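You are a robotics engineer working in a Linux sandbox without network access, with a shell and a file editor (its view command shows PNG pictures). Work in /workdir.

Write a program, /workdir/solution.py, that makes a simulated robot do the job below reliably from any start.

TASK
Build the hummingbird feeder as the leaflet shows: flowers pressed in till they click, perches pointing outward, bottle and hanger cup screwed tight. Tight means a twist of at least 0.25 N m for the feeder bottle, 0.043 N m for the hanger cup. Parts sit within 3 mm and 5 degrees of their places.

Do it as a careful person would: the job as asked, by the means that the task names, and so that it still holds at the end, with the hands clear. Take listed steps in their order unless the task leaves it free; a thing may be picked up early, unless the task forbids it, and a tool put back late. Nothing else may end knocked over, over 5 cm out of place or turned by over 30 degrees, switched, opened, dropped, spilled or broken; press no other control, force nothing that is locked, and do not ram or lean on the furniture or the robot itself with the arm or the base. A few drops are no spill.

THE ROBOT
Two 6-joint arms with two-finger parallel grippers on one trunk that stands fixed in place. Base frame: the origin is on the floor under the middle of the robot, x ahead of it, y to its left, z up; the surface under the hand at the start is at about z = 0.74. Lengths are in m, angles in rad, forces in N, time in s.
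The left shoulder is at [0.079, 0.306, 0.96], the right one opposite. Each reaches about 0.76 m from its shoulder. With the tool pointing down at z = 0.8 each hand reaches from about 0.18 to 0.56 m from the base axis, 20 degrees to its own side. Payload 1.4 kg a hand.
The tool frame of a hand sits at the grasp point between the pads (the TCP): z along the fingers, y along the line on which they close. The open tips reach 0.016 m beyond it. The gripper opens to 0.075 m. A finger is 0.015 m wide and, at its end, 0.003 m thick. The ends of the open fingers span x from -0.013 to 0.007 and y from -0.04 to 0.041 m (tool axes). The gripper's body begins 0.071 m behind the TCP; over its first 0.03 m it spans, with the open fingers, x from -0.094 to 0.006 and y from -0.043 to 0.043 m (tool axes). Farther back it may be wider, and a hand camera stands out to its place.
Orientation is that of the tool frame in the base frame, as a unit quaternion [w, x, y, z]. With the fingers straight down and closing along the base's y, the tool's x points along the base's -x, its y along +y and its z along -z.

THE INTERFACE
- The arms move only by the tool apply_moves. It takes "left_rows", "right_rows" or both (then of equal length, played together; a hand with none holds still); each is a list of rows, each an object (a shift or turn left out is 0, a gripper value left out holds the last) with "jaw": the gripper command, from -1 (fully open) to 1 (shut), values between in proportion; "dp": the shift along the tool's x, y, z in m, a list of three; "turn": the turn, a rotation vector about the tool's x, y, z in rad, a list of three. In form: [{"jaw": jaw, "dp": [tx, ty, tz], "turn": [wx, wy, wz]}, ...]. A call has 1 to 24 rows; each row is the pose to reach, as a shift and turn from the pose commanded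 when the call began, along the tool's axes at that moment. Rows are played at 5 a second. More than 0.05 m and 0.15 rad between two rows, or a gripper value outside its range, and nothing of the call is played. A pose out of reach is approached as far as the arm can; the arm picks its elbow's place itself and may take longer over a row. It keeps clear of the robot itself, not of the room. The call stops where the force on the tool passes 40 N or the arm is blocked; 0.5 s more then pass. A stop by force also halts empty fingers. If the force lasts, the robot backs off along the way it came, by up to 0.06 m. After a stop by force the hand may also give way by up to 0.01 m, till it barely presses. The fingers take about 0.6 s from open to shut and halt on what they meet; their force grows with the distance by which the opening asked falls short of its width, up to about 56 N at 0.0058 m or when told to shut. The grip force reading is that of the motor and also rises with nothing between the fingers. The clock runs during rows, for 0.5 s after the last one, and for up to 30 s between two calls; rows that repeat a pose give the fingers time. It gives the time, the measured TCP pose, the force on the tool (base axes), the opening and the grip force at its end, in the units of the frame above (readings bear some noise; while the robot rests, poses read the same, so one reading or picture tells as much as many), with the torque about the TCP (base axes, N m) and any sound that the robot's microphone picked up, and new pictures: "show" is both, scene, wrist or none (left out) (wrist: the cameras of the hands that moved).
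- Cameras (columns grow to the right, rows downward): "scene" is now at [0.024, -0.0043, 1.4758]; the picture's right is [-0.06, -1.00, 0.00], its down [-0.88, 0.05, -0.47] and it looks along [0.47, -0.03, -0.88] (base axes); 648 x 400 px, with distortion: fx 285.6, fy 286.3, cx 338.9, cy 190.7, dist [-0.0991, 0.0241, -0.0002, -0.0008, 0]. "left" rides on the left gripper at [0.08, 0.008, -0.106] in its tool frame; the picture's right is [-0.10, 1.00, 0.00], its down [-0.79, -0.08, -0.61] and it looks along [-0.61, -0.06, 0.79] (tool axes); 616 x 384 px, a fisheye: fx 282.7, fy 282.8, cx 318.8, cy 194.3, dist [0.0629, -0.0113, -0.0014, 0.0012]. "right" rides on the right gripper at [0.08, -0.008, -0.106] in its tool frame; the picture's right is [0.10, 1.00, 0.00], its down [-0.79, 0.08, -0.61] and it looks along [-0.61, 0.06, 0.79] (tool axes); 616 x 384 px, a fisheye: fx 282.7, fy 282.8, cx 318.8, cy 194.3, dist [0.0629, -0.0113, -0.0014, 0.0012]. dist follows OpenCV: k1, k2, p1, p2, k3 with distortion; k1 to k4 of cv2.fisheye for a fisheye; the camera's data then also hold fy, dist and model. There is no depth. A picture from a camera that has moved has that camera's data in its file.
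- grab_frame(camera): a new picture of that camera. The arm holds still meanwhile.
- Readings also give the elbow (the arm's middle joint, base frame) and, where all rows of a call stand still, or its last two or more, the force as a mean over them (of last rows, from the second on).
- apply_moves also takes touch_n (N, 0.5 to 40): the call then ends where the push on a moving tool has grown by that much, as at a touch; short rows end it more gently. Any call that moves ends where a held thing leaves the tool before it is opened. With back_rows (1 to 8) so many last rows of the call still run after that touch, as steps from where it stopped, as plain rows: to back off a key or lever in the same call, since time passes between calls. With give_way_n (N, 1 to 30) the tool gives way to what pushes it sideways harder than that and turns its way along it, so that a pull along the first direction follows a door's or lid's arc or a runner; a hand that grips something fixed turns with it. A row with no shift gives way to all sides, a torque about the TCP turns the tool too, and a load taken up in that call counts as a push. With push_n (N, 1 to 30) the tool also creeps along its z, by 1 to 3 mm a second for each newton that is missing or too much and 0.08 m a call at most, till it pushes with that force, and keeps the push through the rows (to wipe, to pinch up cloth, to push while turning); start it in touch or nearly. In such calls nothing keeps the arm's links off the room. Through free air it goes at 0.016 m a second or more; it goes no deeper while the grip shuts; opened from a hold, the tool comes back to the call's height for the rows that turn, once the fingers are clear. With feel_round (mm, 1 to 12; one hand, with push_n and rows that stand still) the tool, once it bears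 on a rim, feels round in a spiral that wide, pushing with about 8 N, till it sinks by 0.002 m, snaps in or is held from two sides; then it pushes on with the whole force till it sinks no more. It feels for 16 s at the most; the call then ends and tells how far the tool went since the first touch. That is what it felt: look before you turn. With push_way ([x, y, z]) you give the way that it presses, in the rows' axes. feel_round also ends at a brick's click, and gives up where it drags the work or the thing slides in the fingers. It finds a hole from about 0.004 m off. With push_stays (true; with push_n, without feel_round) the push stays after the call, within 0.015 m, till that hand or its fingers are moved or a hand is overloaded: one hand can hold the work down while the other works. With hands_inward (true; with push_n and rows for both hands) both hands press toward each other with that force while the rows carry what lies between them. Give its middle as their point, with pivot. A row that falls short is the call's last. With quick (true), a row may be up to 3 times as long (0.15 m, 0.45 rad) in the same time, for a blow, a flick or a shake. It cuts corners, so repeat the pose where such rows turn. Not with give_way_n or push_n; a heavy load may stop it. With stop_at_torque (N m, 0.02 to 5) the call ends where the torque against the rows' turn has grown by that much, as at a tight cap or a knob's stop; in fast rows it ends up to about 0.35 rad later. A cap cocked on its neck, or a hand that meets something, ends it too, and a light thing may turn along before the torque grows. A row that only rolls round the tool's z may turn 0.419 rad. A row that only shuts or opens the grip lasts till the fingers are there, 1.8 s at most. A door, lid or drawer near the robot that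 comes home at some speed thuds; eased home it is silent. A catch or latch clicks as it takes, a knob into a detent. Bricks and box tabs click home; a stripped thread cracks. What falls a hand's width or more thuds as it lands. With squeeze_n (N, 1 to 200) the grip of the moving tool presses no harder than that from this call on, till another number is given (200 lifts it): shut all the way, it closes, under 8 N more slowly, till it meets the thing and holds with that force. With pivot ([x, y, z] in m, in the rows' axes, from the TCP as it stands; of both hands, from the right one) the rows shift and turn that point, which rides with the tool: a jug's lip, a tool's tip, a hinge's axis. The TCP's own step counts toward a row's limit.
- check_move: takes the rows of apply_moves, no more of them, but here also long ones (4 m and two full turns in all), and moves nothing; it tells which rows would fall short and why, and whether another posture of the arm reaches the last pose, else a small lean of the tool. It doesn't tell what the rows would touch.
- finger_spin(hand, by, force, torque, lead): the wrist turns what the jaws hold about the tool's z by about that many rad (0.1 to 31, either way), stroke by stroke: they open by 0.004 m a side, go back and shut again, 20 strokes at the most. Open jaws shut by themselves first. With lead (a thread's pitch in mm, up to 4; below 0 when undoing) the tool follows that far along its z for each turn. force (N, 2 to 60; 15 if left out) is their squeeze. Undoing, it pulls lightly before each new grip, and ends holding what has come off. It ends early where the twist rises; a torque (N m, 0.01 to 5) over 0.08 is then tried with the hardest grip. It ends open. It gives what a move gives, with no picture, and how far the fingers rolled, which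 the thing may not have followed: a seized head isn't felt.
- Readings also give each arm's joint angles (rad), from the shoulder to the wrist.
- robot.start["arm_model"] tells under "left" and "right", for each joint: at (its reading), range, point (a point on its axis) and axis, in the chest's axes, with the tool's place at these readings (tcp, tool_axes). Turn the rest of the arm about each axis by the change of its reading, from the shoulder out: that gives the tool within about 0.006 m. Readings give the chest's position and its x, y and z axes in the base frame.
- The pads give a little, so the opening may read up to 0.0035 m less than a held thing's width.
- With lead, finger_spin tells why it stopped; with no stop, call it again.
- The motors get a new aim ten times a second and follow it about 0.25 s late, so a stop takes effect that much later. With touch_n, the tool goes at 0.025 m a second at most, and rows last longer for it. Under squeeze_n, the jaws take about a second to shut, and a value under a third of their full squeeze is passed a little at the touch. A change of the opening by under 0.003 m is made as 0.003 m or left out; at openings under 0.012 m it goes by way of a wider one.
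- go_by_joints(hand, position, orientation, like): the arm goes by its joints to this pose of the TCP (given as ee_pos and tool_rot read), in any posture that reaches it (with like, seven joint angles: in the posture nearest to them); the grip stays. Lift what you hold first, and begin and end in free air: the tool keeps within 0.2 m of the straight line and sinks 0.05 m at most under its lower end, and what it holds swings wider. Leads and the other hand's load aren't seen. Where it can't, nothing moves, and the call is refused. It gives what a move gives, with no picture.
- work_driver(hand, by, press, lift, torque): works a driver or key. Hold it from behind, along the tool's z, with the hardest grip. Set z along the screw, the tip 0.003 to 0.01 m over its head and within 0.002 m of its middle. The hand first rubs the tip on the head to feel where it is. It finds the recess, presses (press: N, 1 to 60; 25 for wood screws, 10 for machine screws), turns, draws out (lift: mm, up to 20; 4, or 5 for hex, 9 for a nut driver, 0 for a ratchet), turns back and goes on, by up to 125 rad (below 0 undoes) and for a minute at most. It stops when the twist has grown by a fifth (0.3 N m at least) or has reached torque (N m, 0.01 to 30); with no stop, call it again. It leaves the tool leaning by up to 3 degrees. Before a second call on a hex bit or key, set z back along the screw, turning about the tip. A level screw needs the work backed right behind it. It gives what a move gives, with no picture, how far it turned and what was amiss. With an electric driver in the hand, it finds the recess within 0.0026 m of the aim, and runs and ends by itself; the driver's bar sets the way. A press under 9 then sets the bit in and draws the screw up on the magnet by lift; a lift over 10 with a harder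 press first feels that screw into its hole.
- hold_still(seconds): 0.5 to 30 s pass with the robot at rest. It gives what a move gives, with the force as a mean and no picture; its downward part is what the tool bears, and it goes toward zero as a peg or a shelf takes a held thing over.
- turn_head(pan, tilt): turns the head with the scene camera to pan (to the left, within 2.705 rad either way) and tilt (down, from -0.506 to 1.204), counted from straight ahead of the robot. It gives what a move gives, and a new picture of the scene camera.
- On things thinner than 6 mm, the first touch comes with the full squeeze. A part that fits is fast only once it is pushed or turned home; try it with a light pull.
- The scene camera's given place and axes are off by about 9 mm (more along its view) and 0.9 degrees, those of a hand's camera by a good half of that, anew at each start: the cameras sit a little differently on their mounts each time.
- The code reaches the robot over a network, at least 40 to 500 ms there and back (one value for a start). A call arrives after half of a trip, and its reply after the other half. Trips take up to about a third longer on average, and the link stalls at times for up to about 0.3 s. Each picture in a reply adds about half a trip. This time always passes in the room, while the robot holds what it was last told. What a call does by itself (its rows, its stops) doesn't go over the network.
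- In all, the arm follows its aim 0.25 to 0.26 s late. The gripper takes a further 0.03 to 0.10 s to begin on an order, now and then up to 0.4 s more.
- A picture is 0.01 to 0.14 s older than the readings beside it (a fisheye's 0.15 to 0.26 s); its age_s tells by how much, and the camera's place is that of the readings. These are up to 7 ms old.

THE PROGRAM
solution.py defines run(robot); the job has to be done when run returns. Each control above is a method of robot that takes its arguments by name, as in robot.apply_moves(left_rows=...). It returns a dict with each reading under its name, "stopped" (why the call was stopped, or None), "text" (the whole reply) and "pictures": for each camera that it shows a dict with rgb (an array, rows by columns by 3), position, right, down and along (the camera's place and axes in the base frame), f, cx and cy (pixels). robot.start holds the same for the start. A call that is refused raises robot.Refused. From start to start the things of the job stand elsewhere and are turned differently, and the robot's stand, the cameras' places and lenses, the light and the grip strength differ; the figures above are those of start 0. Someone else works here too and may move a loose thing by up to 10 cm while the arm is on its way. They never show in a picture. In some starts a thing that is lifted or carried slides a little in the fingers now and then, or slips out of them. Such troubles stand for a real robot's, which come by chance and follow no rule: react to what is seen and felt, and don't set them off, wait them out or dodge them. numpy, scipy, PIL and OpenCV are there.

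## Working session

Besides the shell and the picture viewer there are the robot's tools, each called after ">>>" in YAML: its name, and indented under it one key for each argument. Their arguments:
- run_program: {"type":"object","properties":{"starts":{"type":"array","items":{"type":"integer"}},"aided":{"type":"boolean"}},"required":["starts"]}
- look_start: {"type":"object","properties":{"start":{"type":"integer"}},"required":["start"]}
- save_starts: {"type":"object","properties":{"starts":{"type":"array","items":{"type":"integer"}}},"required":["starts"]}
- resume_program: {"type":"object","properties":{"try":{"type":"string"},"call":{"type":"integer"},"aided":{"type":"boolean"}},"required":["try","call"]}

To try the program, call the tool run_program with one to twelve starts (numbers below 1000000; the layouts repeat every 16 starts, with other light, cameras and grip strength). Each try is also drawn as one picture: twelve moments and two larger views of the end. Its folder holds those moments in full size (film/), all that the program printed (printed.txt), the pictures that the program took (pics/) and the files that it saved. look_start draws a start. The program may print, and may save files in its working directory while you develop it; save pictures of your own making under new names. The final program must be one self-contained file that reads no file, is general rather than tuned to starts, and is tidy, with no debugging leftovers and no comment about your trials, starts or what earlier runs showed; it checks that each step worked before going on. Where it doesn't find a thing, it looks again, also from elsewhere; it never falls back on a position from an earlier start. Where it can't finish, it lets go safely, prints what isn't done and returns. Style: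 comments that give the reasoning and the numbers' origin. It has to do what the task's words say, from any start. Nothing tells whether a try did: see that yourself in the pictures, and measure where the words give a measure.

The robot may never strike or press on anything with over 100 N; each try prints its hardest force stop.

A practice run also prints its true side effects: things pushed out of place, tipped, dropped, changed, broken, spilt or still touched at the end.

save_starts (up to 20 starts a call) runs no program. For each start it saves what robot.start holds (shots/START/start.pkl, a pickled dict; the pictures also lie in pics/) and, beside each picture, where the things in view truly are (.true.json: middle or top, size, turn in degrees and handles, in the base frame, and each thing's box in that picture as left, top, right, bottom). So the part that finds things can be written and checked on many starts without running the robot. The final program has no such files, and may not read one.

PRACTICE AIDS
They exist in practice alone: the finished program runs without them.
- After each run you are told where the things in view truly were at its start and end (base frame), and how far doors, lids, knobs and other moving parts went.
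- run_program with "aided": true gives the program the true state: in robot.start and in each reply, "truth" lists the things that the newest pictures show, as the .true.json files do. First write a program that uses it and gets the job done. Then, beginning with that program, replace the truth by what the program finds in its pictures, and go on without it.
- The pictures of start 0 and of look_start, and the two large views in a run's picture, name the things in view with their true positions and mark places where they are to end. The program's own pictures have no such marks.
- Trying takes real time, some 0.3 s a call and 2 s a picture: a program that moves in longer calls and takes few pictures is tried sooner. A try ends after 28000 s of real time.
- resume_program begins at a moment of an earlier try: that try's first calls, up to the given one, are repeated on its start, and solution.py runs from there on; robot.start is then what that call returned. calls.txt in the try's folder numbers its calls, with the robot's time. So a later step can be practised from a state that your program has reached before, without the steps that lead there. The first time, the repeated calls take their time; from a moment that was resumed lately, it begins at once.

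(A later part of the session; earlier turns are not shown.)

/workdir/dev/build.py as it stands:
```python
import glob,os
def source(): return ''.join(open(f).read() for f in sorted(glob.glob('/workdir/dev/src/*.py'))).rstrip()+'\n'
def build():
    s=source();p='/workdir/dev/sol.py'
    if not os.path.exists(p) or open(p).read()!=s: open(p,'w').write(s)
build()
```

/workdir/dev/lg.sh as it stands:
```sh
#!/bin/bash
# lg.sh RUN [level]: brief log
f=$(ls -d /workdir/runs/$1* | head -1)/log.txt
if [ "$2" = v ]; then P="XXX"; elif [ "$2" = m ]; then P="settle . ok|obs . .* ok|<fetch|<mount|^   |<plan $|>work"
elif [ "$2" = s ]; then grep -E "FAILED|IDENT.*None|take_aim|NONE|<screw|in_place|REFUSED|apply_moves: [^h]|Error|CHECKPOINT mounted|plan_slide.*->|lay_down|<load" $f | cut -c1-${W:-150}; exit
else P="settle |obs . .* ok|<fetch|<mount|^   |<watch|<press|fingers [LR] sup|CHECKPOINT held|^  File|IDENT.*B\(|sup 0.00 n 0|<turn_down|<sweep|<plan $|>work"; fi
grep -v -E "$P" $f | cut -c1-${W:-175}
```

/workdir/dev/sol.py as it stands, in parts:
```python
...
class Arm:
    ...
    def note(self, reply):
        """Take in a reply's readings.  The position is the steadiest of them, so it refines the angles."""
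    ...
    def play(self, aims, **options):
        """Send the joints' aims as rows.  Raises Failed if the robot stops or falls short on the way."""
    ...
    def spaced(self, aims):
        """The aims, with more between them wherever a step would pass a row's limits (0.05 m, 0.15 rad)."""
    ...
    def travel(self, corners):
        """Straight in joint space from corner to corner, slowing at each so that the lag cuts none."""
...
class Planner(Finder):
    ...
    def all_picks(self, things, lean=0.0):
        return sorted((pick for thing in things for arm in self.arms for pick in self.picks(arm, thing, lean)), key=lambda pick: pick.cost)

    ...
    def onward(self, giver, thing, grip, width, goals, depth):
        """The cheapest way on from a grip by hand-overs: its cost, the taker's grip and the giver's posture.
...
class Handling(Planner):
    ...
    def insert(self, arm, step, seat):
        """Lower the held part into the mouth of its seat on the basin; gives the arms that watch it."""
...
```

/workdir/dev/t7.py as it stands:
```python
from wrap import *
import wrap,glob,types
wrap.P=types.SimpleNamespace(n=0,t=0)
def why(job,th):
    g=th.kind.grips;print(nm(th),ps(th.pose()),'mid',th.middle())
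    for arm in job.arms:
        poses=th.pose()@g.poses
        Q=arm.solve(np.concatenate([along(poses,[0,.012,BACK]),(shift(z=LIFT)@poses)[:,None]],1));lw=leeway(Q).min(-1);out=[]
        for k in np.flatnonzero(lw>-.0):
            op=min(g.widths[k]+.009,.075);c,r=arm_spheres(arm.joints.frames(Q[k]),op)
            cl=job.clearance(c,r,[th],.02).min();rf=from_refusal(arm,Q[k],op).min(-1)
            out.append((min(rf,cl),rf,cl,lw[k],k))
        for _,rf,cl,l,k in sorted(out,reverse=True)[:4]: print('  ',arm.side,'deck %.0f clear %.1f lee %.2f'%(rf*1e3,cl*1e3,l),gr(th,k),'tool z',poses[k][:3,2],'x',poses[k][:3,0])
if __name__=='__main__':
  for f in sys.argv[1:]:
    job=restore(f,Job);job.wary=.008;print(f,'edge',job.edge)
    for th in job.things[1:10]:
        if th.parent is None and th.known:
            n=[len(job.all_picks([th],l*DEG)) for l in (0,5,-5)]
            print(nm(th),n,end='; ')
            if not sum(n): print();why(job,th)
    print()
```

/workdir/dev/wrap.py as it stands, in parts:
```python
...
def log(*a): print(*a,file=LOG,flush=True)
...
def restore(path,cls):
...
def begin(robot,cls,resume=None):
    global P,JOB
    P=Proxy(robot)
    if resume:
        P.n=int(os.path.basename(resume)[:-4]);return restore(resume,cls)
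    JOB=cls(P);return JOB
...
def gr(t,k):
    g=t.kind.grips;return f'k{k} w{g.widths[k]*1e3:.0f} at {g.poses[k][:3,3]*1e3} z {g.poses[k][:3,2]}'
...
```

View /workdir/tmp/b.png

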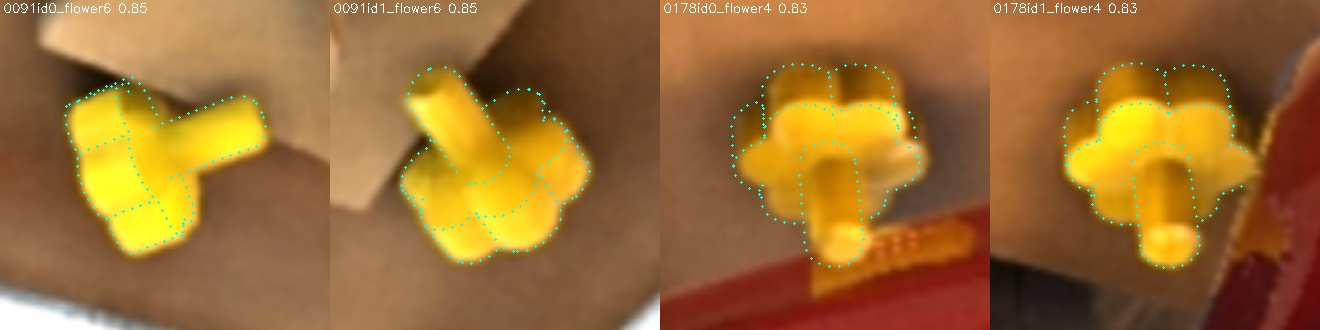

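```bash
cd /workdir/dev; ./lg.sh 037_start48 | uniq | awk -F'[][]' '$2>=190 && $2<966' | grep -v "obs . .* NO" | cut -c1-185 | head -90; tail -14 ../runs/037_start48/log.txt
```

```text
[190] <take width 45.2 grip off [0.8 0.1 0.3 mm -0.0 -0.1 -0.1 deg]
[190] >insert left seat [ 0.  0. 26.] basin (488.8 -64.4 0.1 | yaw -158.3 tilt 0.0)
[197] FAILED the left camera does not find the basin
[198] >lay_down left cover
[218] IDENT at [0.358 0.133] -> cover(355.1 123.5 -0.9 | yaw 48.0 tilt 0.0) [0.72 0.72 0.72 0.58 0.58 0.56] 1.4s
[218] <plan_slide (488.7 -64.3 0.4 | yaw -158.2 tilt 0.0) unease 1.2 edge 0.276 none
[218] >grasp right cover (355.1 123.5 -0.9 | yaw 48.0 tilt 0.0) k61 w47 at [-2.407  0.    23.483] z [ 0.259  0.    -0.966] open 63 tilt 15 c 0.1
[236] >take_aim right lag [ -2. -28.  -5.   1.  -2.  -3.] F [ 0.2  1.1 -1.2]
[238] <take width 45.2 grip off [-1.0 0.2 -1.4 mm 0.1 0.5 -0.1 deg]
[238] >insert right seat [ 0.  0. 26.] basin (488.5 -64.1 0.4 | yaw -158.2 tilt 0.1)
[263] in_place cover aside 0.2 height -0.0 angle 0.2
[263] CHECKPOINT mounted cover t=518 cpu=64
[263] CHECKPOINT stage flower 1 t=518 cpu=64
[267] <plan_slide (487.8 -63.4 0.3 | yaw -158.0 tilt 0.0) unease 1.1 edge 0.276 none
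[267] >grasp left flower4 (566.4 315.5 8.3 | yaw 135.5 tilt 1.2) k122 w23 at [-1.333  2.309 29.949] z [ 0.129 -0.224 -0.966] open 39 tilt 14 c 2.4
[279] <take width 24.1 grip off [-0.7 -1.1 1.5 mm -3.8 -4.4 -0.3 deg]
[279] >insert left seat [-20.    -34.641  19.5  ] basin (487.8 -63.5 0.4 | yaw -158.0 tilt 0.0)
[312] >take_aim left lag [ -5.  31. -26.  18. -11.  -8.] F [-2.5  0.7  0.5]
[341] apply_moves: left hand out of reach, approached as far as the arm can: row 4 (row 4: the arm would meet the other arm; short by 0.009 m and 0.017 rad)
[341] >take_aim left lag [  1. 145.  82.  81. 234.   5.] F [ 0.4  0.  19.6]
[342] FAILED the left arm stopped: out of reach
[344] apply_moves: left hand out of reach, approached as far as the arm can: row 5 (row 5: the arm would meet the other arm; short by 0.01 m and 0.035 rad)
[344] >take_aim left lag [  1. 169.  90. 102. 274.   4.] F [ 0.6 -1.  20.7]
[345] FAILED the left arm stopped: out of reach
[347] apply_moves: left hand out of reach, approached as far as the arm can: row 6 (row 6: the arm would meet the other arm; short by 0.024 m and 0.07 rad)
[347] >take_aim left lag [ -1. 212. 119. 129. 346.   4.] F [ 1.1 -0.7 20.6]
[348] FAILED the left arm stopped: out of reach
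[353] in_place flower 3 aside 0.6 height 3.0 angle 1.1
[353] FAILED the flower is not on its seat
[360] <plan_slide (488.9 -64.9 -0.1 | yaw -158.2 tilt 0.0) unease 1.2 edge 0.276 none
[360] >grasp right flower4 (494.1 -25.1 22.4 | yaw -35.2 tilt 1.0) k118 w23 at [ 1.333 -2.309 29.949] z [-0.129  0.224 -0.966] open 39 tilt 16 c 0.1
[375] apply_moves: heard: snap
[379] CHECKPOINT mounted flower 3 t=713 cpu=78
[379] >grasp left flower8 (528.9 55.6 -1.2 | yaw -7.2 tilt 1.2) k71 w23 at [-1.333 -2.309 29.949] z [ 0.129  0.224 -0.966] open 39 tilt 16 c 2.3
[393] FAILED the left hand does not get to the flower
[405] IDENT at [0.532 0.046] -> flower8(528.8 55.0 -1.2 | yaw 172.3 tilt 0.4) [0.91 0.91 0.89 0.89 0.89 0.89] 1.0s
[405] <plan_slide (489.1 -65.0 -0.5 | yaw -158.5 tilt 0.2) unease 1.2 edge 0.276 none
[405] >grasp left flower8 (528.8 55.0 -1.2 | yaw 172.3 tilt 0.4) k74 w23 at [ 1.333  2.309 29.949] z [-0.129 -0.224 -0.966] open 39 tilt 15 c 1.4
[416] FAILED the left hand does not get to the flower
[428] IDENT at [0.532 0.046] -> flower8(528.6 55.4 -1.2 | yaw 172.5 tilt 0.4) [0.87 0.87 0.85 0.85 0.85 0.85] 0.9s
[428] <plan_slide (489.0 -65.0 -0.3 | yaw -158.5 tilt 0.2) unease 1.2 edge 0.276 none
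[428] >grasp left flower8 (528.6 55.4 -1.2 | yaw 172.5 tilt 0.4) k29 w23 at [ 5.15  0.   28.92] z [-0.5    0.    -0.866] open 39 tilt 30 c 0.2
[445] <take width 23.8 grip off [0.2 0.0 -0.9 mm 1.2 0.9 1.5 deg]
[445] >insert left seat [40.   0.  19.5] basin (489.1 -65.1 -0.3 | yaw -158.5 tilt 0.2)
[601] FAILED the flower does not go into its seat
[602] >take_aim left lag [ -2.  -6. -27.  19.  -1.  -1.] F [-0.8  0.6 -0.8]
[603] >lay_down left flower8
[623] IDENT at [0.358 0.118] -> flower8(347.9 111.0 2.5 | yaw 50.4 tilt 57.3) [0.78 0.78 0.78 0.78 0.78 0.78] 1.7s
[623] <plan_slide (488.0 -65.2 -0.5 | yaw -159.1 tilt 0.2) unease 1.1 edge 0.276 none
[623] >grasp left flower8 (347.9 111.0 2.5 | yaw 50.4 tilt 57.3) k20 w23 at [-5.15  0.   28.92] z [ 0.5    0.    -0.866] open 39 tilt 27 c 0.2
[636] <take width 23.7 grip off [-0.8 -0.2 2.5 mm -0.5 0.5 -1.1 deg]
[636] >insert left seat [40.   0.  19.5] basin (488.0 -65.2 -0.5 | yaw -159.1 tilt 0.2)
[663] apply_moves: heard: snap
[667] CHECKPOINT mounted flower 1 t=1168 cpu=113
[667] >grasp left flower6 (582.5 166.9 0.6 | yaw -178.1 tilt 0.4) k29 w23 at [ 5.15  0.   28.92] z [-0.5    0.    -0.866] open 39 tilt 30 c 0.5
[683] <take width 23.9 grip off [-0.9 -0.5 2.0 mm -0.9 -1.7 1.6 deg]
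[683] >insert left seat [-20.     34.641  19.5  ] basin (486.1 -64.8 -0.1 | yaw -159.9 tilt 0.2)
[686] >take_aim left lag [ -6.  29. -26.  -3.  -9.  -8.] F [-2.3  0.5  0.9]
[708] apply_moves: heard: snap
[715] CHECKPOINT mounted flower 2 t=1245 cpu=122
[715] CHECKPOINT stage perch 1 t=1245 cpu=122
[719] <plan_slide (481.3 -60.6 0.4 | yaw -160.5 tilt 0.1) unease 18.9 edge 0.276 -> (381.3 119.4 0.4 | yaw -160.5 tilt 0.1) 1.4
[719] >grasp left basin (481.3 -60.6 0.4 | yaw -160.5 tilt 0.1) k53 w17 at [-36.325 -62.917  23.054] z [ 0.25   0.433 -0.866] open 33 tilt 30 c 4.5
[741] <plan_slide (381.4 118.5 1.4 | yaw -159.6 tilt 0.1) unease 1.4 edge 0.276 none
[741] >grasp right perch5 (547.2 -519.0 1.6 | yaw 135.5 tilt 36.0) k63 w13 at [ 2.   0.  41.3] z [ 0.  0. -1.] open 29 tilt 36 c 0.3
[752] <take width 13.3 grip off [0.8 -0.1 -0.7 mm -0.2 0.3 0.1 deg]
[752] >insert right seat [65.   0.   3.4] basin (381.4 118.5 1.4 | yaw -159.6 tilt 0.1)
[754] FAILED the right arm finds no free way
[754] >lay_down right perch5
[772] IDENT at [ 0.475 -0.062] -> perch5(485.0 -56.9 0.6 | yaw -137.6 tilt 35.8) [0.75 0.75 0.74 0.74 0.74 0.74] 3.4s
[772] <plan_slide (383.3 118.5 1.4 | yaw -159.6 tilt 0.2) unease 1.4 edge 0.276 none
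[772] >grasp right perch5 (485.0 -56.9 0.6 | yaw -137.6 tilt 35.8) k65 w13 at [ 4.666  0.    40.949] z [-0.259  0.    -0.966] open 29 tilt 51 c 0.6
[777] FAILED the right camera does not find the perch
[788] IDENT at [ 0.475 -0.062] -> perch5(484.8 -56.5 0.9 | yaw -137.1 tilt 36.2) [0.76 0.75 0.74 0.74 0.74 0.74] 3.1s
[788] <plan_slide (383.4 118.5 1.1 | yaw -159.7 tilt 0.2) unease 1.4 edge 0.276 none
[788] >grasp right perch5 (484.8 -56.5 0.9 | yaw -137.1 tilt 36.2) k65 w13 at [ 4.666  0.    40.949] z [-0.259  0.    -0.966] open 29 tilt 51 c 3.6
[800] <take width 13.3 grip off [-1.5 0.0 0.5 mm -0.2 0.0 0.0 deg]
[800] >insert right seat [65.   0.   3.4] basin (383.4 118.5 1.2 | yaw -159.7 tilt 0.2)
[839] in_place perch 1 aside 2.0 height 1.8 angle 5.6
[839] FAILED the perch is not on its seat
[843] <plan_slide (382.2 117.7 0.7 | yaw -159.3 tilt 0.2) unease 1.3 edge 0.276 none
[843] >grasp left perch5 (321.6 96.8 5.9 | yaw -158.3 tilt 5.5) k63 w13 at [ 2.   0.  41.3] z [ 0.  0. -1.] open 29 tilt 5 c 0.0
[861] in_place perch 1 aside 1.3 height 0.1 angle 3.1
[861] CHECKPOINT mounted perch 1 t=1516 cpu=143
[861] >grasp right perch7 (433.7 -390.6 0.9 | yaw -74.9 tilt 36.1) k58 w13 at [-3.15  0.   39.92] z [ 0.5    0.    -0.866] open 29 tilt 6 c 0.0
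[871] FAILED the right hand does not get to the perch
[883] IDENT at [ 0.439 -0.404] -> perch7(434.1 -391.3 0.6 | yaw -75.4 tilt 35.6) [0.87 0.86 0.86 0.86 0.85 0.48] 2.3s
[883] <plan_slide (381.5 117.5 0.8 | yaw -159.1 tilt 0.2) unease 1.3 edge 0.276 none
[883] >grasp right perch9 (508.1 -244.8 7.8 | yaw 57.2 tilt 89.7) k155 w5 at [33.278 -8.5   25.   ] z [-0.259  0.966 -0.   ] open 21 tilt 5 c 0.8
[887] >take_aim right lag [ -4.  23. -26.   6.  -7.  -4.] F [-2.1 -0.1 -0.1]
[969] FAILED there is no way to take and mount a perch
   basin (380.9 118.6 0.5 | yaw -158.1 tilt 0.3) mid [0.373 0.116 0.76 ]
   cover (381.2 118.5 26.6 | yaw -38.3 tilt 0.2) mid [0.381 0.118 0.775]
   bottle (427.7 -111.9 27.8 | yaw -6.1 tilt 89.8) mid [ 0.355 -0.104  0.768]
   cup (349.2 -257.2 23.2 | yaw 135.1 tilt 89.8) mid [ 0.36  -0.231  0.763]
   flower4 (386.5 158.1 20.5 | yaw -35.1 tilt 0.9) mid [0.387 0.158 0.772]
   perch5 (320.7 94.1 4.0 | yaw -157.3 tilt 0.2) mid [0.307 0.088 0.761]
   flower6 (412.4 93.7 20.1 | yaw 144.4 tilt 1.1) mid [0.412 0.094 0.772]
   perch7 (434.1 -390.9 0.6 | yaw -75.4 tilt 35.6) mid [ 0.44  -0.412  0.746]
   flower8 (343.9 103.6 20.4 | yaw -6.0 tilt 0.8) mid [0.344 0.104 0.772]
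   perch9 (389.2 183.1 4.3 | yaw 81.2 tilt 0.6) mid [0.392 0.198 0.761]
   bottleB (429.9 -252.0 -0.0 | yaw -88.6 tilt 0.1) mid [ 0.43  -0.252  0.755]
   flowerB (546.8 227.6 -0.6 | yaw 90.6 tilt 0.0) mid [0.547 0.228 0.751]
   perchB unknown
```

```bash
cd /workdir/tmp/m; cat > ../w1.py <<'E'
import sys; sys.path.insert(0,'/workdir/dev')
from t7 import *
for f,steps,idx in (('/workdir/runs/037_start48/ck/969.pkl',PERCH_STEPS[1:2],7),('/workdir/runs/037_start49/ck/937.pkl',CUP_STEPS,3)):
    job=restore(f,Job);th=job.things[idx]
    goals=job.goals(th,np.concatenate([s.seats for s in steps]))
    for a in job.arms:
        g=goals[a];print(a.side,np.isfinite(g).sum(),[(gr(th,k),round(g[k],1)) for k in np.argsort(g)[:3] if np.isfinite(g[k])])
    for p in job.all_picks([th])[:12]:
        t=time.time();print(p.arm.side,gr(th,p.index),round(p.cost,1),[job.onward(p.arm,th,p.grip,p.width,goals,d)[:2] for d in (1,2)],'%.1f'%(time.time()-t))
E
OMP_NUM_THREADS=1 python ../w1.py | cut -c1-250
```

```text
left 7 [('k60 w13 at [-0.666  0.    40.949] z [ 0.259  0.    -0.966]', np.float64(1.1)), ('k62 w13 at [ 2.   0.  41.3] z [ 0.  0. -1.]', np.float64(1.5)), ('k22 w13 at [-2.278  0.    36.5  ] z [ 0.259  0.    -0.966]', np.float64(2.7))]
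right 0 []
right k14 w13 at [-8.5    0.    30.278] z [ 0.966  0.    -0.259] 0.3 [(inf, None), (inf, None)] 0.4
right k52 w13 at [-7.949  0.    33.666] z [ 0.966  0.    -0.259] 0.3 [(inf, None), (inf, None)] 0.4
right k16 w13 at [-7.621  0.    32.4  ] z [ 0.866  0.    -0.5  ] 0.9 [(inf, None), (inf, None)] 0.4
right k54 w13 at [-6.92  0.   36.15] z [ 0.866  0.    -0.5  ] 0.9 [(inf, None), (inf, None)] 0.4
right k17 w13 at [-7.621  0.    32.4  ] z [ 0.866  0.    -0.5  ] 1.2 [(inf, None), (inf, None)] 0.4
right k55 w13 at [-6.92  0.   36.15] z [ 0.866  0.    -0.5  ] 1.3 [(inf, None), (inf, None)] 0.4
right k19 w13 at [-6.223  0.    34.223] z [ 0.707  0.    -0.707] 1.7 [(inf, None), (inf, None)] 0.4
right k57 w13 at [-5.283  0.    38.283] z [ 0.707  0.    -0.707] 1.8 [(inf, None), (inf, None)] 0.4
right k18 w13 at [-6.223  0.    34.223] z [ 0.707  0.    -0.707] 1.9 [(inf, None), (inf, None)] 0.4
right k56 w13 at [-5.283  0.    38.283] z [ 0.707  0.    -0.707] 1.9 [(inf, None), (inf, None)] 0.4
right k22 w13 at [-2.278  0.    36.5  ] z [ 0.259  0.    -0.966] 2.5 [(inf, None), (inf, None)] 0.4
right k60 w13 at [-0.666  0.    40.949] z [ 0.259  0.    -0.966] 2.7 [(inf, None), (inf, None)] 0.4
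left 12 [('k264 w45 at [ 0.  -0.  32.8] z [-0.  0. -1.]', np.float64(3.0)), ('k216 w45 at [ 0.  -0.  32.8] z [-0.  0. -1.]', np.float64(3.0)), ('k120 w45 at [-0.  -0.  32.8] z [ 0.  0. -1.]', np.float64(3.0))]
right 0 []
right k175 w45 at [ 0.     6.223 30.223] z [-0.    -0.707 -0.707] 0.0 [(inf, None), (inf, None)] 0.6
right k177 w45 at [ 0.     7.621 28.4  ] z [-0.    -0.866 -0.5  ] 0.1 [(inf, None), (inf, None)] 0.9
right k223 w45 at [-3.111  5.389 30.223] z [ 0.354 -0.612 -0.707] 0.1 [(inf, None), (inf, None)] 0.5
right k127 w45 at [ 3.111  5.389 30.223] z [-0.354 -0.612 -0.707] 0.1 [(inf, None), (inf, None)] 0.5
right k225 w45 at [-3.811  6.6   28.4  ] z [ 0.433 -0.75  -0.5  ] 0.2 [(inf, None), (inf, None)] 0.9
right k129 w45 at [ 3.811  6.6   28.4  ] z [-0.433 -0.75  -0.5  ] 0.2 [(inf, None), (inf, None)] 0.9
right k179 w45 at [ 0.     8.5   26.278] z [-0.    -0.966 -0.259] 0.2 [(inf, None), (inf, None)] 1.0
right k227 w45 at [-4.25   7.361 26.278] z [ 0.483 -0.837 -0.259] 0.3 [(inf, None), (inf, None)] 1.1
right k131 w45 at [ 4.25   7.361 26.278] z [-0.483 -0.837 -0.259] 0.4 [(inf, None), (inf, None)] 1.1
right k181 w45 at [ 0.   8.8 24. ] z [-0. -1. -0.] 0.5 [(inf, None), (inf, None)] 0.9
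right k173 w45 at [ 0.     4.4   31.621] z [-0.    -0.5   -0.866] 0.5 [(inf, None), (inf, None)] 0.5
right k229 w45 at [-4.4    7.621 24.   ] z [ 0.5   -0.866 -0.   ] 0.6 [(inf, None), (inf, None)] 0.9
```

```bash
cd /workdir/dev; L=../runs/037_start48/log.txt; s(){ awk -F'[][]' -v a=$1 -v b=$2 '$2>=a && $2<=b' $L | cut -c1-165; echo; }; s 380 393; s 406 416; s 862 871;  L=../runs/037_start51/log.txt; s 615 621; s 633 642
```

```text
[387] obs L flower8 ok sup 0.45 0.77 0.74 0.78 0.76 n 96 rel [2.2 3.0 -0.8 mm -0.0 0.1 -0.2 deg] own 1.4 0.1s
[393] settle l NO 5 [1.4 0.0 -2.2 mm -0.0 -0.0 -0.1 deg] -> [0.9 2.1 -3.9 mm -0.8 -0.2 -0.2 deg]
[393] FAILED the left hand does not get to the flower

[410] obs L flower8 ok sup 0.82 n 97 rel [-1.1 -0.1 -0.1 mm -0.1 0.2 0.0 deg] own 0.3 0.0s
[416] settle l NO 5 [-1.4 -2.4 2.6 mm 0.5 -0.0 0.3 deg] -> [0.7 5.7 -4.8 mm -1.5 -0.0 -0.4 deg]
[416] FAILED the left hand does not get to the flower

[865] obs R perch7 ok sup 0.68 0.69 n 100 rel [-1.3 1.2 -0.1 mm 0.1 0.2 0.3 deg] own 1.0 0.0s
[871] settle r NO 5 [2.0 -0.9 1.1 mm 0.1 -0.2 -0.1 deg] -> [-1.2 2.8 -3.6 mm -0.8 -1.0 0.0 deg]
[871] FAILED the right hand does not get to the perch

[619] obs R perch7 ok sup 0.87 n 109 rel [2.4 -1.2 0.6 mm 0.2 -0.3 0.3 deg] own 0.4 0.0s
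[620] settle r ok 0 [-0.5 0.1 0.8 mm 0.1 -0.0 -0.1 deg] -> [-0.5 0.1 0.8 mm 0.1 -0.0 -0.1 deg]
[621] obs R perch7 ok sup 0.63 0.88 n 123 rel [-1.3 1.9 -1.4 mm 1.8 -1.3 0.1 deg] own 2.7 0.1s
[621] FAILED the right arm cannot reach that far

[636] obs R perch7 ok sup 0.85 n 112 rel [-0.1 -0.1 0.7 mm 0.6 0.2 0.1 deg] own 0.5 0.0s
[642] settle r NO 5 [-2.2 0.6 -1.9 mm -0.1 -0.3 0.2 deg] -> [2.3 -2.1 3.3 mm -0.2 -0.5 0.1 deg]
[642] FAILED the right hand does not get to the perch
```

```bash
cd /workdir/dev; L=../runs/037_start48/log.txt; s(){ awk -F'[][]' -v a=$1 -v b=$2 '$2>=a && $2<=b' $L | cut -c1-150; echo; }; s 445 530 | grep -v "obs . basin ok"
```

```text
[445] obs L flower8 ok sup 0.54 0.54 0.38 0.55 0.53 0.53 0.44 0.52 0.54 0.52 0.53 0.55 0.52 0.52 n 85 rel [0.9 0.2 0.3 mm 0.1 -0.8 -1.8 deg] own 0.9 0
[445] CHECKPOINT held0 t=842 cpu=85
[445] <take width 23.8 grip off [0.2 0.0 -0.9 mm 1.2 0.9 1.5 deg]
[445] CHECKPOINT held flower8 t=842 cpu=85
[445] <fetch None
[445] >insert left seat [40.   0.  19.5] basin (489.1 -65.1 -0.3 | yaw -158.5 tilt 0.2)
[450] obs L flower8 ok sup 0.24 0.75 0.76 0.77 0.78 0.76 0.75 0.54 0.46 0.72 0.71 0.75 0.79 0.76 n 85 rel [-0.1 -0.2 -3.3 mm -0.7 3.0 4.8 deg] own 3.3
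[450] <watch 1/1 in base (39.7 -1.7 31.8 | yaw -25.2 tilt 3.1) sd [0.7 0.2 0.4 mm 0.4 0.5 0.9 deg] F 0.6
[455] settle l NO 5 [-0.6 1.6 3.4 mm 0.9 -3.0 -4.8 deg] -> [-0.8 -0.0 -0.1 mm 0.1 -0.4 0.0 deg]
[456] obs L flower8 ok sup 0.72 0.72 n 88 rel [0.1 0.0 0.1 mm 0.1 0.1 -0.1 deg] own 0.1 0.1s
[456] <watch 1/1 in base (40.1 -0.3 35.9 | yaw -30.1 tilt 0.5) sd [0.5 0.1 0.3 mm 0.3 0.4 0.6 deg] F -0.3
[459] settle l NO 3 [-0.2 0.2 -2.7 mm -0.1 -0.5 0.1 deg] -> [0.1 -0.7 -1.3 mm -0.1 -0.3 -0.0 deg]
[462] settle l NO 3 [0.1 -0.7 -3.3 mm -0.1 -0.3 -0.0 deg] -> [2.7 -3.1 -3.7 mm -0.5 -0.6 -0.0 deg]
[463] obs L flower8 ok sup 0.77 0.81 n 88 rel [0.0 0.0 -0.0 mm 0.0 -0.0 -0.1 deg] own 0.0 0.1s
[463] <watch 1/1 in base (38.8 3.8 34.7 | yaw -30.1 tilt 0.8) sd [0.4 0.1 0.3 mm 0.3 0.3 0.5 deg] F -0.1
[468] obs L flower8 ok sup 0.71 0.70 n 88 rel [0.1 0.0 0.0 mm 0.1 -0.0 0.0 deg] own 0.1 0.1s
[468] obs R flower8 ok sup 0.56 n 34 rel [0.9 -0.3 0.2 mm 0.0 0.0 -0.2 deg] own 0.7 0.0s
[468] <watch 2/2 in base (40.2 2.9 40.0 | yaw -30.2 tilt 0.5) sd [0.2 0.1 0.2 mm 0.2 0.3 0.4 deg] F -0.7
[471] obs L flower8 ok sup 0.72 0.75 n 88 rel [-0.0 0.0 -0.0 mm -0.0 0.0 0.0 deg] own 0.0 0.1s
[471] obs R flower8 ok sup 0.68 n 32 rel [0.5 -0.1 0.3 mm -0.0 -0.1 0.1 deg] own 0.3 0.0s
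[471] <watch 2/2 in base (40.7 -1.1 34.0 | yaw -29.9 tilt 0.1) sd [0.2 0.1 0.1 mm 0.2 0.2 0.4 deg] F -0.4
[476] settle l NO 5 [-1.1 0.6 1.2 mm -0.0 0.1 -0.1 deg] -> [1.8 -0.8 -0.5 mm -0.2 -0.5 -0.1 deg]
[478] obs L flower8 ok sup 0.78 n 88 rel [-0.0 0.0 -0.0 mm 0.0 -0.0 0.0 deg] own 0.0 0.0s
[478] obs R flower8 ok sup 0.62 n 32 rel [-0.2 0.1 -0.0 mm -0.0 -0.1 0.1 deg] own 0.1 0.0s
[478] <watch 2/2 in base (39.7 1.0 36.2 | yaw -30.0 tilt 0.6) sd [0.4 0.8 0.5 mm 0.3 0.3 0.6 deg] F -0.5
[481] settle l NO 3 [0.8 -0.7 -3.0 mm -0.2 -0.6 -0.0 deg] -> [0.7 0.2 0.2 mm -0.3 -0.5 -0.1 deg]
[484] settle l ok 3 [0.7 0.2 -1.8 mm -0.3 -0.5 -0.1 deg] -> [0.4 0.2 -0.6 mm -0.3 -0.4 -0.1 deg]
[487] settle l NO 3 [0.4 0.2 -2.6 mm -0.3 -0.4 -0.1 deg] -> [3.1 -1.7 -2.4 mm -0.6 -0.9 -0.1 deg]
[490] settle l NO 3 [3.1 -1.7 -4.4 mm -0.6 -0.9 -0.1 deg] -> [2.9 -1.9 -3.6 mm -0.7 -0.8 -0.0 deg]
[492] obs L flower8 ok sup 0.72 0.78 n 88 rel [-0.0 0.0 -0.0 mm -0.0 0.0 -0.1 deg] own 0.0 0.1s
[492] obs R flower8 ok sup 0.63 n 31 rel [-0.2 0.1 0.1 mm 0.0 -0.0 0.1 deg] own 0.1 0.0s
[492] <watch 2/2 in base (37.5 3.0 31.8 | yaw -30.3 tilt 1.1) sd [0.4 0.8 0.5 mm 0.2 0.3 0.6 deg] F 3.4
[497] obs L flower8 ok sup 0.74 0.75 n 88 rel [0.0 -0.0 0.0 mm 0.0 0.0 -0.0 deg] own 0.0 0.1s
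[497] obs R flower8 ok sup 0.56 n 30 rel [0.2 0.1 0.2 mm 0.0 -0.1 -0.1 deg] own 0.1 0.0s
[497] <watch 2/2 in base (37.2 3.3 39.8 | yaw -30.1 tilt 0.9) sd [0.2 0.1 0.1 mm 0.2 0.2 0.3 deg] F -1.2
[500] obs L flower8 ok sup 0.68 0.69 n 88 rel [-0.0 0.0 0.0 mm 0.0 0.0 -0.0 deg] own 0.0 0.1s
[500] obs R flower8 ok sup 0.54 n 27 rel [0.1 0.1 0.1 mm 0.0 0.0 -0.0 deg] own 0.0 0.0s
[500] <watch 2/2 in base (39.2 -2.9 37.3 | yaw -30.0 tilt 0.3) sd [0.1 0.1 0.1 mm 0.2 0.2 0.3 deg] F 0.5
[505] settle l ok 5 [-0.7 1.9 -2.1 mm 0.2 0.2 0.0 deg] -> [-0.2 0.1 0.7 mm 0.0 -0.2 -0.0 deg]
[507] obs L flower8 ok sup 0.72 0.73 n 88 rel [-0.0 0.0 -0.0 mm 0.0 -0.0 -0.0 deg] own 0.0 0.1s
[507] obs R flower8 NO sup 0.40 n 27 rel [0.0 0.0 0.0 mm 0.0 0.0 0.0 deg] own 0.0 0.0s
[507] <watch 1/2 in base (39.7 -1.1 34.3 | yaw -30.0 tilt 0.2) sd [0.2 0.1 0.1 mm 0.2 0.2 0.3 deg] F -1.1
[507] settle l ok 0 [-0.2 0.1 -1.1 mm 0.1 -0.1 0.0 deg] -> [-0.2 0.1 -1.1 mm 0.1 -0.1 0.0 deg]
[509] settle l ok 2 [-0.2 0.1 -3.1 mm 0.1 -0.1 0.0 deg] -> [0.3 -0.3 0.1 mm 0.0 -0.2 -0.0 deg]
[512] settle l NO 3 [0.3 -0.3 -1.9 mm 0.0 -0.2 -0.0 deg] -> [0.7 -0.8 -1.4 mm -0.1 -0.3 0.0 deg]
[515] settle l NO 3 [0.8 -0.8 -3.4 mm -0.1 -0.3 0.0 deg] -> [0.4 -1.0 -2.3 mm -0.0 -0.2 0.1 deg]
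[518] settle l NO 3 [0.4 -1.0 -4.3 mm -0.0 -0.2 0.1 deg] -> [0.2 -0.8 -3.7 mm -0.1 -0.2 0.1 deg]
[520] obs L flower8 ok sup 0.70 0.71 n 88 rel [-0.0 0.0 -0.0 mm 0.0 -0.0 0.0 deg] own 0.0 0.1s
[520] obs R flower8 NO sup 0.13 n 25 rel [0.0 0.0 0.0 mm 0.0 0.0 0.0 deg] own 0.0 0.0s
[520] <watch 1/2 in base (37.3 1.6 31.0 | yaw -29.1 tilt 0.3) sd [0.3 0.7 0.5 mm 0.2 0.2 0.3 deg] F 3.2
[525] obs L flower8 ok sup 0.68 0.70 n 88 rel [-0.0 0.0 -0.0 mm 0.0 -0.0 -0.0 deg] own 0.0 0.1s
[525] obs R flower8 ok sup 0.66 n 28 rel [0.1 0.0 0.1 mm 0.0 -0.1 -0.0 deg] own 0.0 0.0s
[525] <watch 2/2 in base (39.4 0.5 38.9 | yaw -29.3 tilt 0.3) sd [0.1 0.1 0.1 mm 0.2 0.2 0.3 deg] F -0.7
[528] obs L flower8 ok sup 0.65 0.66 n 88 rel [0.0 0.0 0.0 mm 0.0 0.0 -0.0 deg] own 0.0 0.1s
[528] obs R flower8 ok sup 0.57 n 27 rel [0.2 -0.0 0.1 mm 0.0 -0.0 -0.1 deg] own 0.0 0.0s
[528] <watch 2/2 in base (42.7 2.3 37.6 | yaw -29.9 tilt 0.2) sd [0.1 0.1 0.1 mm 0.1 0.2 0.2 deg] F 0.9
```

```bash
cd /workdir/tmp/m; cat > ../f1.py <<'E'
import pickle,sys,numpy as np
np.set_printoptions(precision=1,suppress=True,linewidth=200,floatmode='fixed')
def load(run):
    f=open(f'/workdir/runs/{run}/fr.pkl','rb');out=[]
    while True:
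        try: out.append(pickle.load(f))
        except EOFError: return out
if __name__=='__main__':
    D=load(sys.argv[1])
    for a,b in zip(sys.argv[2::2],sys.argv[3::2]):
        for d in D:
            if int(a)<=d['n']<=int(b): print(d['n'],d['side'][0],len(d['aims']),'da',(d['aims'][-1]-d['a0'])*1e3,'dq',(d['q']-d['q0'])*1e3,'lag',(d['aims'][-1]-d['q'])*1e3)
        print('q',d['q']*57.3)
E
python ../f1.py 037_start48 386 393 409 416 864 871 451 462 | sed 's/  */ /g'
```

```text
386 l 39 da [ 1389.7 1203.3 -1220.0 6.3 263.3 -1334.6] dq [ 1396.1 1181.8 -1221.1 21.8 264.7 -1330.6] lag [ -6.8 10.2 6.9 -14.4 7.3 -6.6]
388 l 5 da [-22.3 14.5 56.0 -57.2 -16.6 -20.6] dq [-23.1 15.4 58.5 -70.8 -3.4 -21.1] lag [-6.0 9.4 4.3 -0.8 -5.9 -6.1]
389 l 3 da [ 0.3 -29.3 -5.0 9.9 7.0 5.9] dq [-0.5 -2.8 0.5 7.3 1.2 1.4] lag [ -5.2 -17.1 -1.1 1.8 -0.1 -1.7]
390 l 3 da [ 5.0 15.1 0.5 -13.3 12.5 -4.8] dq [ 1.3 -1.8 -15.3 -1.4 3.9 -0.4] lag [ -1.5 -0.2 14.7 -10.2 8.4 -6.1]
391 l 3 da [ 1.3 16.4 -1.4 20.2 -16.3 5.9] dq [ 1.5 11.2 -2.0 14.6 -2.1 0.0] lag [-1.8 5.0 15.2 -4.6 -5.8 -0.3]
392 l 3 da [ 1.5 -21.8 -27.0 -4.0 6.8 0.0] dq [ -0.5 0.5 -13.6 -1.9 1.6 0.1] lag [ 0.2 -17.2 1.9 -6.7 -0.5 -0.4]
393 l 3 da [-0.5 30.3 9.9 16.6 -6.9 0.1] dq [ 0.5 6.8 9.8 2.9 -1.7 0.3] lag [-0.8 6.3 2.0 6.9 -5.8 -0.6]
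q [-38.8 3.6 104.9 68.0 91.5 -13.1]
409 l 35 da [ 53.3 260.5 -312.1 330.4 -298.8 -2630.7] dq [ 51.1 261.9 -315.6 331.9 -286.2 -2617.7] lag [ 4.3 3.1 12.1 -7.2 -6.0 -9.0]
411 l 5 da [-23.0 16.7 47.2 -67.0 18.6 -8.7] dq [-14.6 13.0 37.3 -62.7 5.4 -10.2] lag [ -4.1 6.7 22.0 -11.5 7.2 -7.5]
412 l 3 da [ 9.2 4.5 -7.3 20.7 -6.5 6.3] dq [ 2.9 1.0 20.9 8.8 -0.9 -1.7] lag [ 2.2 10.2 -6.2 0.4 1.6 0.5]
413 l 3 da [ 3.0 -26.1 -10.5 -19.0 -0.9 -8.3] dq [ 1.3 -1.6 -23.2 -14.0 0.6 -6.9] lag [ 3.8 -14.3 6.5 -4.6 0.0 -0.9]
414 l 3 da [ 1.2 25.2 12.1 19.0 0.6 7.9] dq [ 2.1 0.5 0.3 17.2 -0.1 1.9] lag [ 3.0 10.5 18.2 -2.8 0.7 5.1]
415 l 3 da [ -3.4 6.1 -17.1 -8.8 -8.7 -0.1] dq [-1.5 11.4 -5.6 -7.5 -1.7 -0.5] lag [ 1.0 5.2 6.8 -4.1 -6.2 5.5]
416 l 3 da [ -1.5 -22.8 6.9 16.3 6.9 1.1] dq [-1.0 -6.5 28.4 5.4 1.4 4.7] lag [ 0.6 -11.1 -14.7 6.8 -0.8 1.8]
q [-38.8 3.6 104.9 68.0 91.5 -13.1]
864 r 15 da [ 304.3 742.8 -389.9 -269.2 -86.7 1109.3] dq [ 296.8 727.2 -399.8 -264.9 -85.3 1099.9] lag [ 5.6 8.2 8.9 -0.1 -5.6 6.2]
866 r 4 da [ 6.8 22.3 28.7 -53.5 -5.3 4.6] dq [ 4.8 24.2 18.0 -40.5 -6.3 4.8] lag [ 7.6 6.3 19.5 -13.2 -4.6 6.0]
867 r 3 da [-0.4 -7.5 -8.0 24.6 4.6 -6.4] dq [ 1.5 0.5 2.9 10.4 0.4 -1.6] lag [ 5.7 -1.6 8.6 1.1 -0.4 1.2]
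868 r 3 da [ -4.8 0.5 -9.3 -13.4 -8.6 4.6] dq [ -1.7 0.3 -1.3 -10.7 -2.5 -0.0] lag [ 2.6 -1.4 0.6 -1.6 -6.4 5.9]
869 r 3 da [-1.7 0.3 -1.3 15.9 6.5 -6.3] dq [-1.8 0.0 -0.3 11.0 -0.0 0.2] lag [ 2.6 -1.2 -0.4 3.2 0.1 -0.6]
870 r 3 da [ -1.8 0.0 -0.3 -14.0 -7.9 0.2] dq [-0.8 -0.5 -5.1 -1.7 -4.5 -2.0] lag [ 1.7 -0.6 4.4 -9.0 -3.3 1.6]
871 r 3 da [-0.8 15.8 5.8 1.6 12.3 -2.0] dq [ 0.6 9.1 10.3 -3.1 4.1 0.0] lag [ 0.3 6.1 -0.1 -4.4 4.8 -0.4]
q [-38.8 3.6 104.9 68.0 91.5 -13.1]
451 l 3 da [-15.7 -33.1 -21.8 11.3 -49.1 -60.0] dq [ -7.1 -3.1 -29.4 18.0 -34.9 -54.3] lag [ -3.8 -16.5 9.2 -9.0 -6.8 -8.3]
452 l 3 da [-11.2 36.0 -9.9 18.0 -21.1 -15.2] dq [-10.8 5.4 1.6 5.0 -20.1 -15.8] lag [-4.2 14.1 -2.3 4.0 -7.9 -7.7]
453 l 3 da [ -4.2 0.9 -12.4 -13.2 -12.7 -5.0] dq [ -4.9 5.2 -10.4 -2.5 -13.1 -7.0] lag [-3.5 9.7 -4.3 -6.7 -7.4 -5.8]
454 l 3 da [ 3.1 -12.3 3.6 22.4 -4.9 -2.5] dq [ 0.5 -0.3 -4.3 10.0 -5.8 -1.9] lag [-0.9 -2.2 3.6 5.8 -6.5 -6.4]
455 l 3 da [-6.3 16.9 -4.3 2.8 -6.0 -0.4] dq [-2.1 1.4 3.3 1.3 -5.3 -3.1] lag [-5.2 13.2 -4.0 7.3 -7.2 -3.7]
457 l 3 da [ 4.8 4.6 -9.2 -18.2 -3.1 4.0] dq [ 2.6 7.7 -10.8 3.1 0.3 1.6] lag [ -3.0 10.2 -2.5 -13.9 -10.6 -1.4]
458 l 3 da [ 2.6 3.7 1.8 22.4 -1.1 1.6] dq [ 0.5 0.8 -0.4 1.7 -2.6 0.5] lag [-0.9 13.1 -0.3 6.8 -9.2 -0.3]
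459 l 3 da [-5.4 0.4 -0.4 -7.2 9.2 0.5] dq [-2.1 -0.3 0.3 0.5 0.6 0.6] lag [-4.2 13.8 -1.0 -0.9 -0.5 -0.3]
460 l 3 da [-2.0 4.1 0.3 -9.9 -8.9 0.6] dq [-1.8 4.0 1.1 -7.0 -3.2 0.3] lag [-4.4 14.0 -1.7 -3.7 -6.2 -0.0]
461 l 3 da [ 4.0 -16.5 1.1 15.6 17.4 -6.0] dq [ 1.5 -0.6 -1.7 13.8 3.7 -1.3] lag [-1.9 -1.9 1.0 -1.9 7.5 -4.7]
462 l 3 da [ 1.5 18.2 -15.4 -12.0 -17.3 5.0] dq [ 0.7 3.4 -12.1 -8.8 -3.7 1.1] lag [-1.1 12.9 -2.3 -5.2 -6.1 -0.8]
q [-38.8 3.6 104.9 68.0 91.5 -13.1]
```

```bash
cd /workdir/tmp/m; cat > ../f2.py <<'E'
import sys;sys.path.insert(0,'/workdir/tmp')
from f1 import *
import glob
np.set_printoptions(precision=2)
for d in load('037_start48'):
    if d['n'] in (390,412,867,457): print(d['n'],d['side'],d['q'])
np.set_printoptions(precision=1)
# small moves: lag statistics by run
for r in sorted(glob.glob('/workdir/runs/037*')):
    D=load(r.split('/')[-1])
    for side in ('left','right'):
        S=[d for d in D if d['side']==side and len(d['aims'])==3 and abs(np.array(d['F'])).max()<3.5]
        if len(S)<10: continue
        lag=np.array([d['aims'][-1]-d['q'] for d in S])*1e3;dq=np.array([d['q']-d['q0'] for d in S])*1e3
        print(r[-7:],side,len(S))
        for sgn in (1,-1):
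            print('   ',sgn,' '.join('%5.1f+-%4.1f'%(np.median(lag[sgn*dq[:,j]>3,j]),np.std(lag[sgn*dq[:,j]>3,j])) if (sgn*dq[:,j]>3).sum()>2 else '     -     ' for j in range(6)))
E
python ../f2.py; head -c 600 /workdir/runs/037_start48/calls.txt; sed -n 410,414p /workdir/runs/037_start48/calls.txt | cut -c1-300
```

```text
390 left [ 0.69  1.27  0.64  1.15  1.86 -1.59]
412 left [ 0.69  1.26  0.68  1.15  1.84 -1.59]
457 left [0.85 0.96 1.11 0.58 1.85 0.54]
867 right [-0.43  0.82  1.45  0.96  1.50  0.88]
start48 left 226
    1   2.6+- 1.9  12.9+- 4.1  -1.6+- 7.8   0.9+- 8.4   5.9+- 2.8   2.5+- 2.2
    -1  -3.3+- 3.0 -15.0+- 5.7  -2.0+-10.9  -3.2+- 7.3  -6.5+- 3.3  -2.6+- 2.7
start48 right 54
    1      -       14.9+- 3.6  -1.1+- 6.0   4.3+- 2.1   5.2+- 2.0      -     
    -1      -           -       -9.8+- 9.2  -2.9+- 4.1  -5.1+- 2.2  -4.0+- 0.7
start49 left 134
    1   4.3+- 1.2   9.0+- 3.4  -4.4+- 7.5  -0.9+- 7.0   3.3+- 2.4   4.5+- 1.4
    -1      -      -18.5+- 4.3   5.7+- 5.6  -0.1+- 6.6  -7.1+- 2.6  -1.1+- 1.6
start49 right 137
    1   1.9+- 1.4  12.2+- 3.5  -1.8+- 4.0   1.3+- 4.6   7.3+- 2.4   2.3+- 1.6
    -1  -3.2+- 1.7      -       -0.7+- 6.4  -3.8+- 4.1  -5.6+- 1.9  -3.8+- 1.9
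start51 left 66
    1   0.8+- 0.5   9.7+- 2.8  -3.2+- 5.6   3.1+- 5.7   5.6+- 1.3   1.5+- 5.7
    -1      -      -13.4+- 3.3   2.1+- 7.6  -2.1+- 8.1  -7.6+- 2.2  -4.1+- 0.5
start51 right 107
    1   3.1+- 2.3  13.5+- 7.2   0.6+- 4.9   3.1+- 9.6   3.7+- 4.2   1.6+- 2.1
    -1      -      -14.5+- 1.4   1.5+-16.8  -4.6+- 3.4  -6.0+- 2.1  -0.9+- 1.1
start52 left 140
    1   4.5+- 1.2  11.9+- 8.1   3.0+- 8.0   0.5+- 6.0   5.3+- 2.2   3.1+- 2.5
    -1  -4.5+- 1.6 -15.1+-11.3  -2.1+- 5.5  -4.6+- 5.9  -4.5+- 2.2  -3.7+- 1.7
start52 right 32
    1      -       11.1+- 2.7  -1.1+- 6.1   1.4+- 4.1      -           -     
    -1  -3.9+- 0.5      -       -2.9+- 5.3      -       -6.8+- 1.8  -5.4+- 2.4
start54 right 46
    1      -       12.9+- 2.1   0.8+- 5.8   5.3+- 4.0   6.1+- 1.1   0.7+- 1.6
    -1      -           -       -1.0+- 5.3  -3.2+- 4.2  -4.0+- 4.2  -3.0+- 1.2
1 1.4 s turn_head
2 1.9 s check_move
3 4.3 s apply_moves
4 4.7 s check_move
5 8.1 s apply_moves
6 8.4 s grab_frame
7 9.2 s check_move
8 13.3 s apply_moves
9 17.3 s apply_moves
10 17.6 s grab_frame
11 19.2 s check_move
12 22.4 s apply_moves
13 25.4 s apply_moves
14 25.7 s grab_frame
15 26.8 s check_move
16 28.2 s apply_moves
17 29.3 s go_by_joints
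18 29.6 s grab_frame
19 30.6 s check_move
20 33.9 s apply_moves
21 37.1 s apply_moves
22 37.4 s grab_frame
23 38.1 s check_move
24 41.9 s apply_moves
25 45.3 s apply_moves
26 45.6 s grab_frame
27 46.3 s check_move
28 51.1 s apply_moves
29 55.7 s apply410 783.2 s grab_frame
411 785.3 s apply_moves
412 786.7 s apply_moves
413 788.1 s apply_moves
414 789.5 s apply_moves
```

```bash
cat > /workdir/solution.py <<'E'
import sys; sys.path.insert(0,'/workdir/dev')
from wrap import *
def run(robot):
    job=begin(robot,Job);arm=job.left;R=job.robot;rec=[]
    rng=np.random.default_rng(1)
    def rd(r): return np.delete(r['left_joint angles'],2)
    for q in ([.69,1.05,.66,1.15,1.84,-1.59],[.3,.3,1.6,1.2,1.57,0]):
        q=np.array(q);arm.travel([q])
        r=R.hold_still(seconds=1);arm.note(r)
        for j,steps in ((2,[10,10,10,10,-10,-10,-10,-10,-10,-10,20,4,4,4,4,4]),(1,[10,10,10,10,-10,-10,-10,-10,-10,-10,20,4,4,4]),(3,[8,8,8,-8,-8,-8,-8])):
            for s in steps:
                aim=arm.aim+np.eye(6)[j]*s*1e-3
                arm.play(arm.spaced([(arm.aim+aim)/2,aim,aim]));qs=[arm.q]
                for k in range(2):
                    arm.note(R.hold_still(seconds=.5));qs.append(arm.q)
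                log('S',j,s,' | '.join(' '.join('%5.1f'%v for v in ((aim-x)*1e3)[1:4]) for x in qs),'  q',' '.join('%6.1f'%v for v in ((qs[-1]-q)*1e3)[1:4]))
E
```

```text
(no output)
```

>>> run_program:
  starts: [48]

```text
start 48: the program ran to its end; ended at 320 s after 229 calls; force stops 0; side effects: none; picture: runs/038_start48/film.png
truly, at the start (base frame, m): feeder basin middle [0.497, -0.066, 0.76], turned 170.0 degrees; feeder cover middle [0.427, 0.24, 0.749], turned -121.0 degrees; feeder perch middle [0.526, -0.517, 0.747], turned 135.0 degrees; feeder perch middle [0.503, -0.237, 0.754], turned 57.0 degrees; feeder perch middle [0.437, -0.424, 0.747], turned -76.0 degrees; feeder flower middle [0.537, 0.044, 0.752], turned 21.0 degrees; feeder flower middle [0.582, 0.303, 0.76], turned 163.0 degrees; feeder flower middle [0.595, 0.153, 0.752], turned -148.0 degrees; feeder bottle middle [0.36, -0.111, 0.767], turned 82.0 degrees; hanger cup middle [0.363, -0.239, 0.763], turned 65.0 degrees; bottle rack middle [0.43, -0.26, 0.755], turned -90.0 degrees; perch board middle [0.555, -0.33, 0.755], turned -90.0 degrees; flower board middle [0.559, 0.215, 0.752], turned -91.0 degrees
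truly, at the end (base frame, m): feeder basin middle [0.497, -0.066, 0.76], turned 170.0 degrees; feeder cover middle [0.427, 0.24, 0.749], turned -121.0 degrees; feeder perch middle [0.526, -0.517, 0.747], turned 135.0 degrees; feeder perch middle [0.503, -0.237, 0.754], turned 57.0 degrees; feeder perch middle [0.437, -0.424, 0.747], turned -76.0 degrees; feeder flower middle [0.537, 0.044, 0.752], turned 21.0 degrees; feeder flower middle [0.582, 0.303, 0.76], turned 163.0 degrees; feeder flower middle [0.595, 0.153, 0.752], turned -148.0 degrees; feeder bottle middle [0.36, -0.111, 0.767], turned 82.0 degrees; hanger cup middle [0.363, -0.239, 0.763], turned 65.0 degrees; bottle rack middle [0.43, -0.26, 0.755], turned -90.0 degrees; flower board middle [0.559, 0.215, 0.752], turned -91.0 degrees; perch board middle [0.555, -0.33, 0.755], turned -90.0 degrees; feeder leaflet middle [0.729, 0.15, 0.873], turned -90.0 degrees
```

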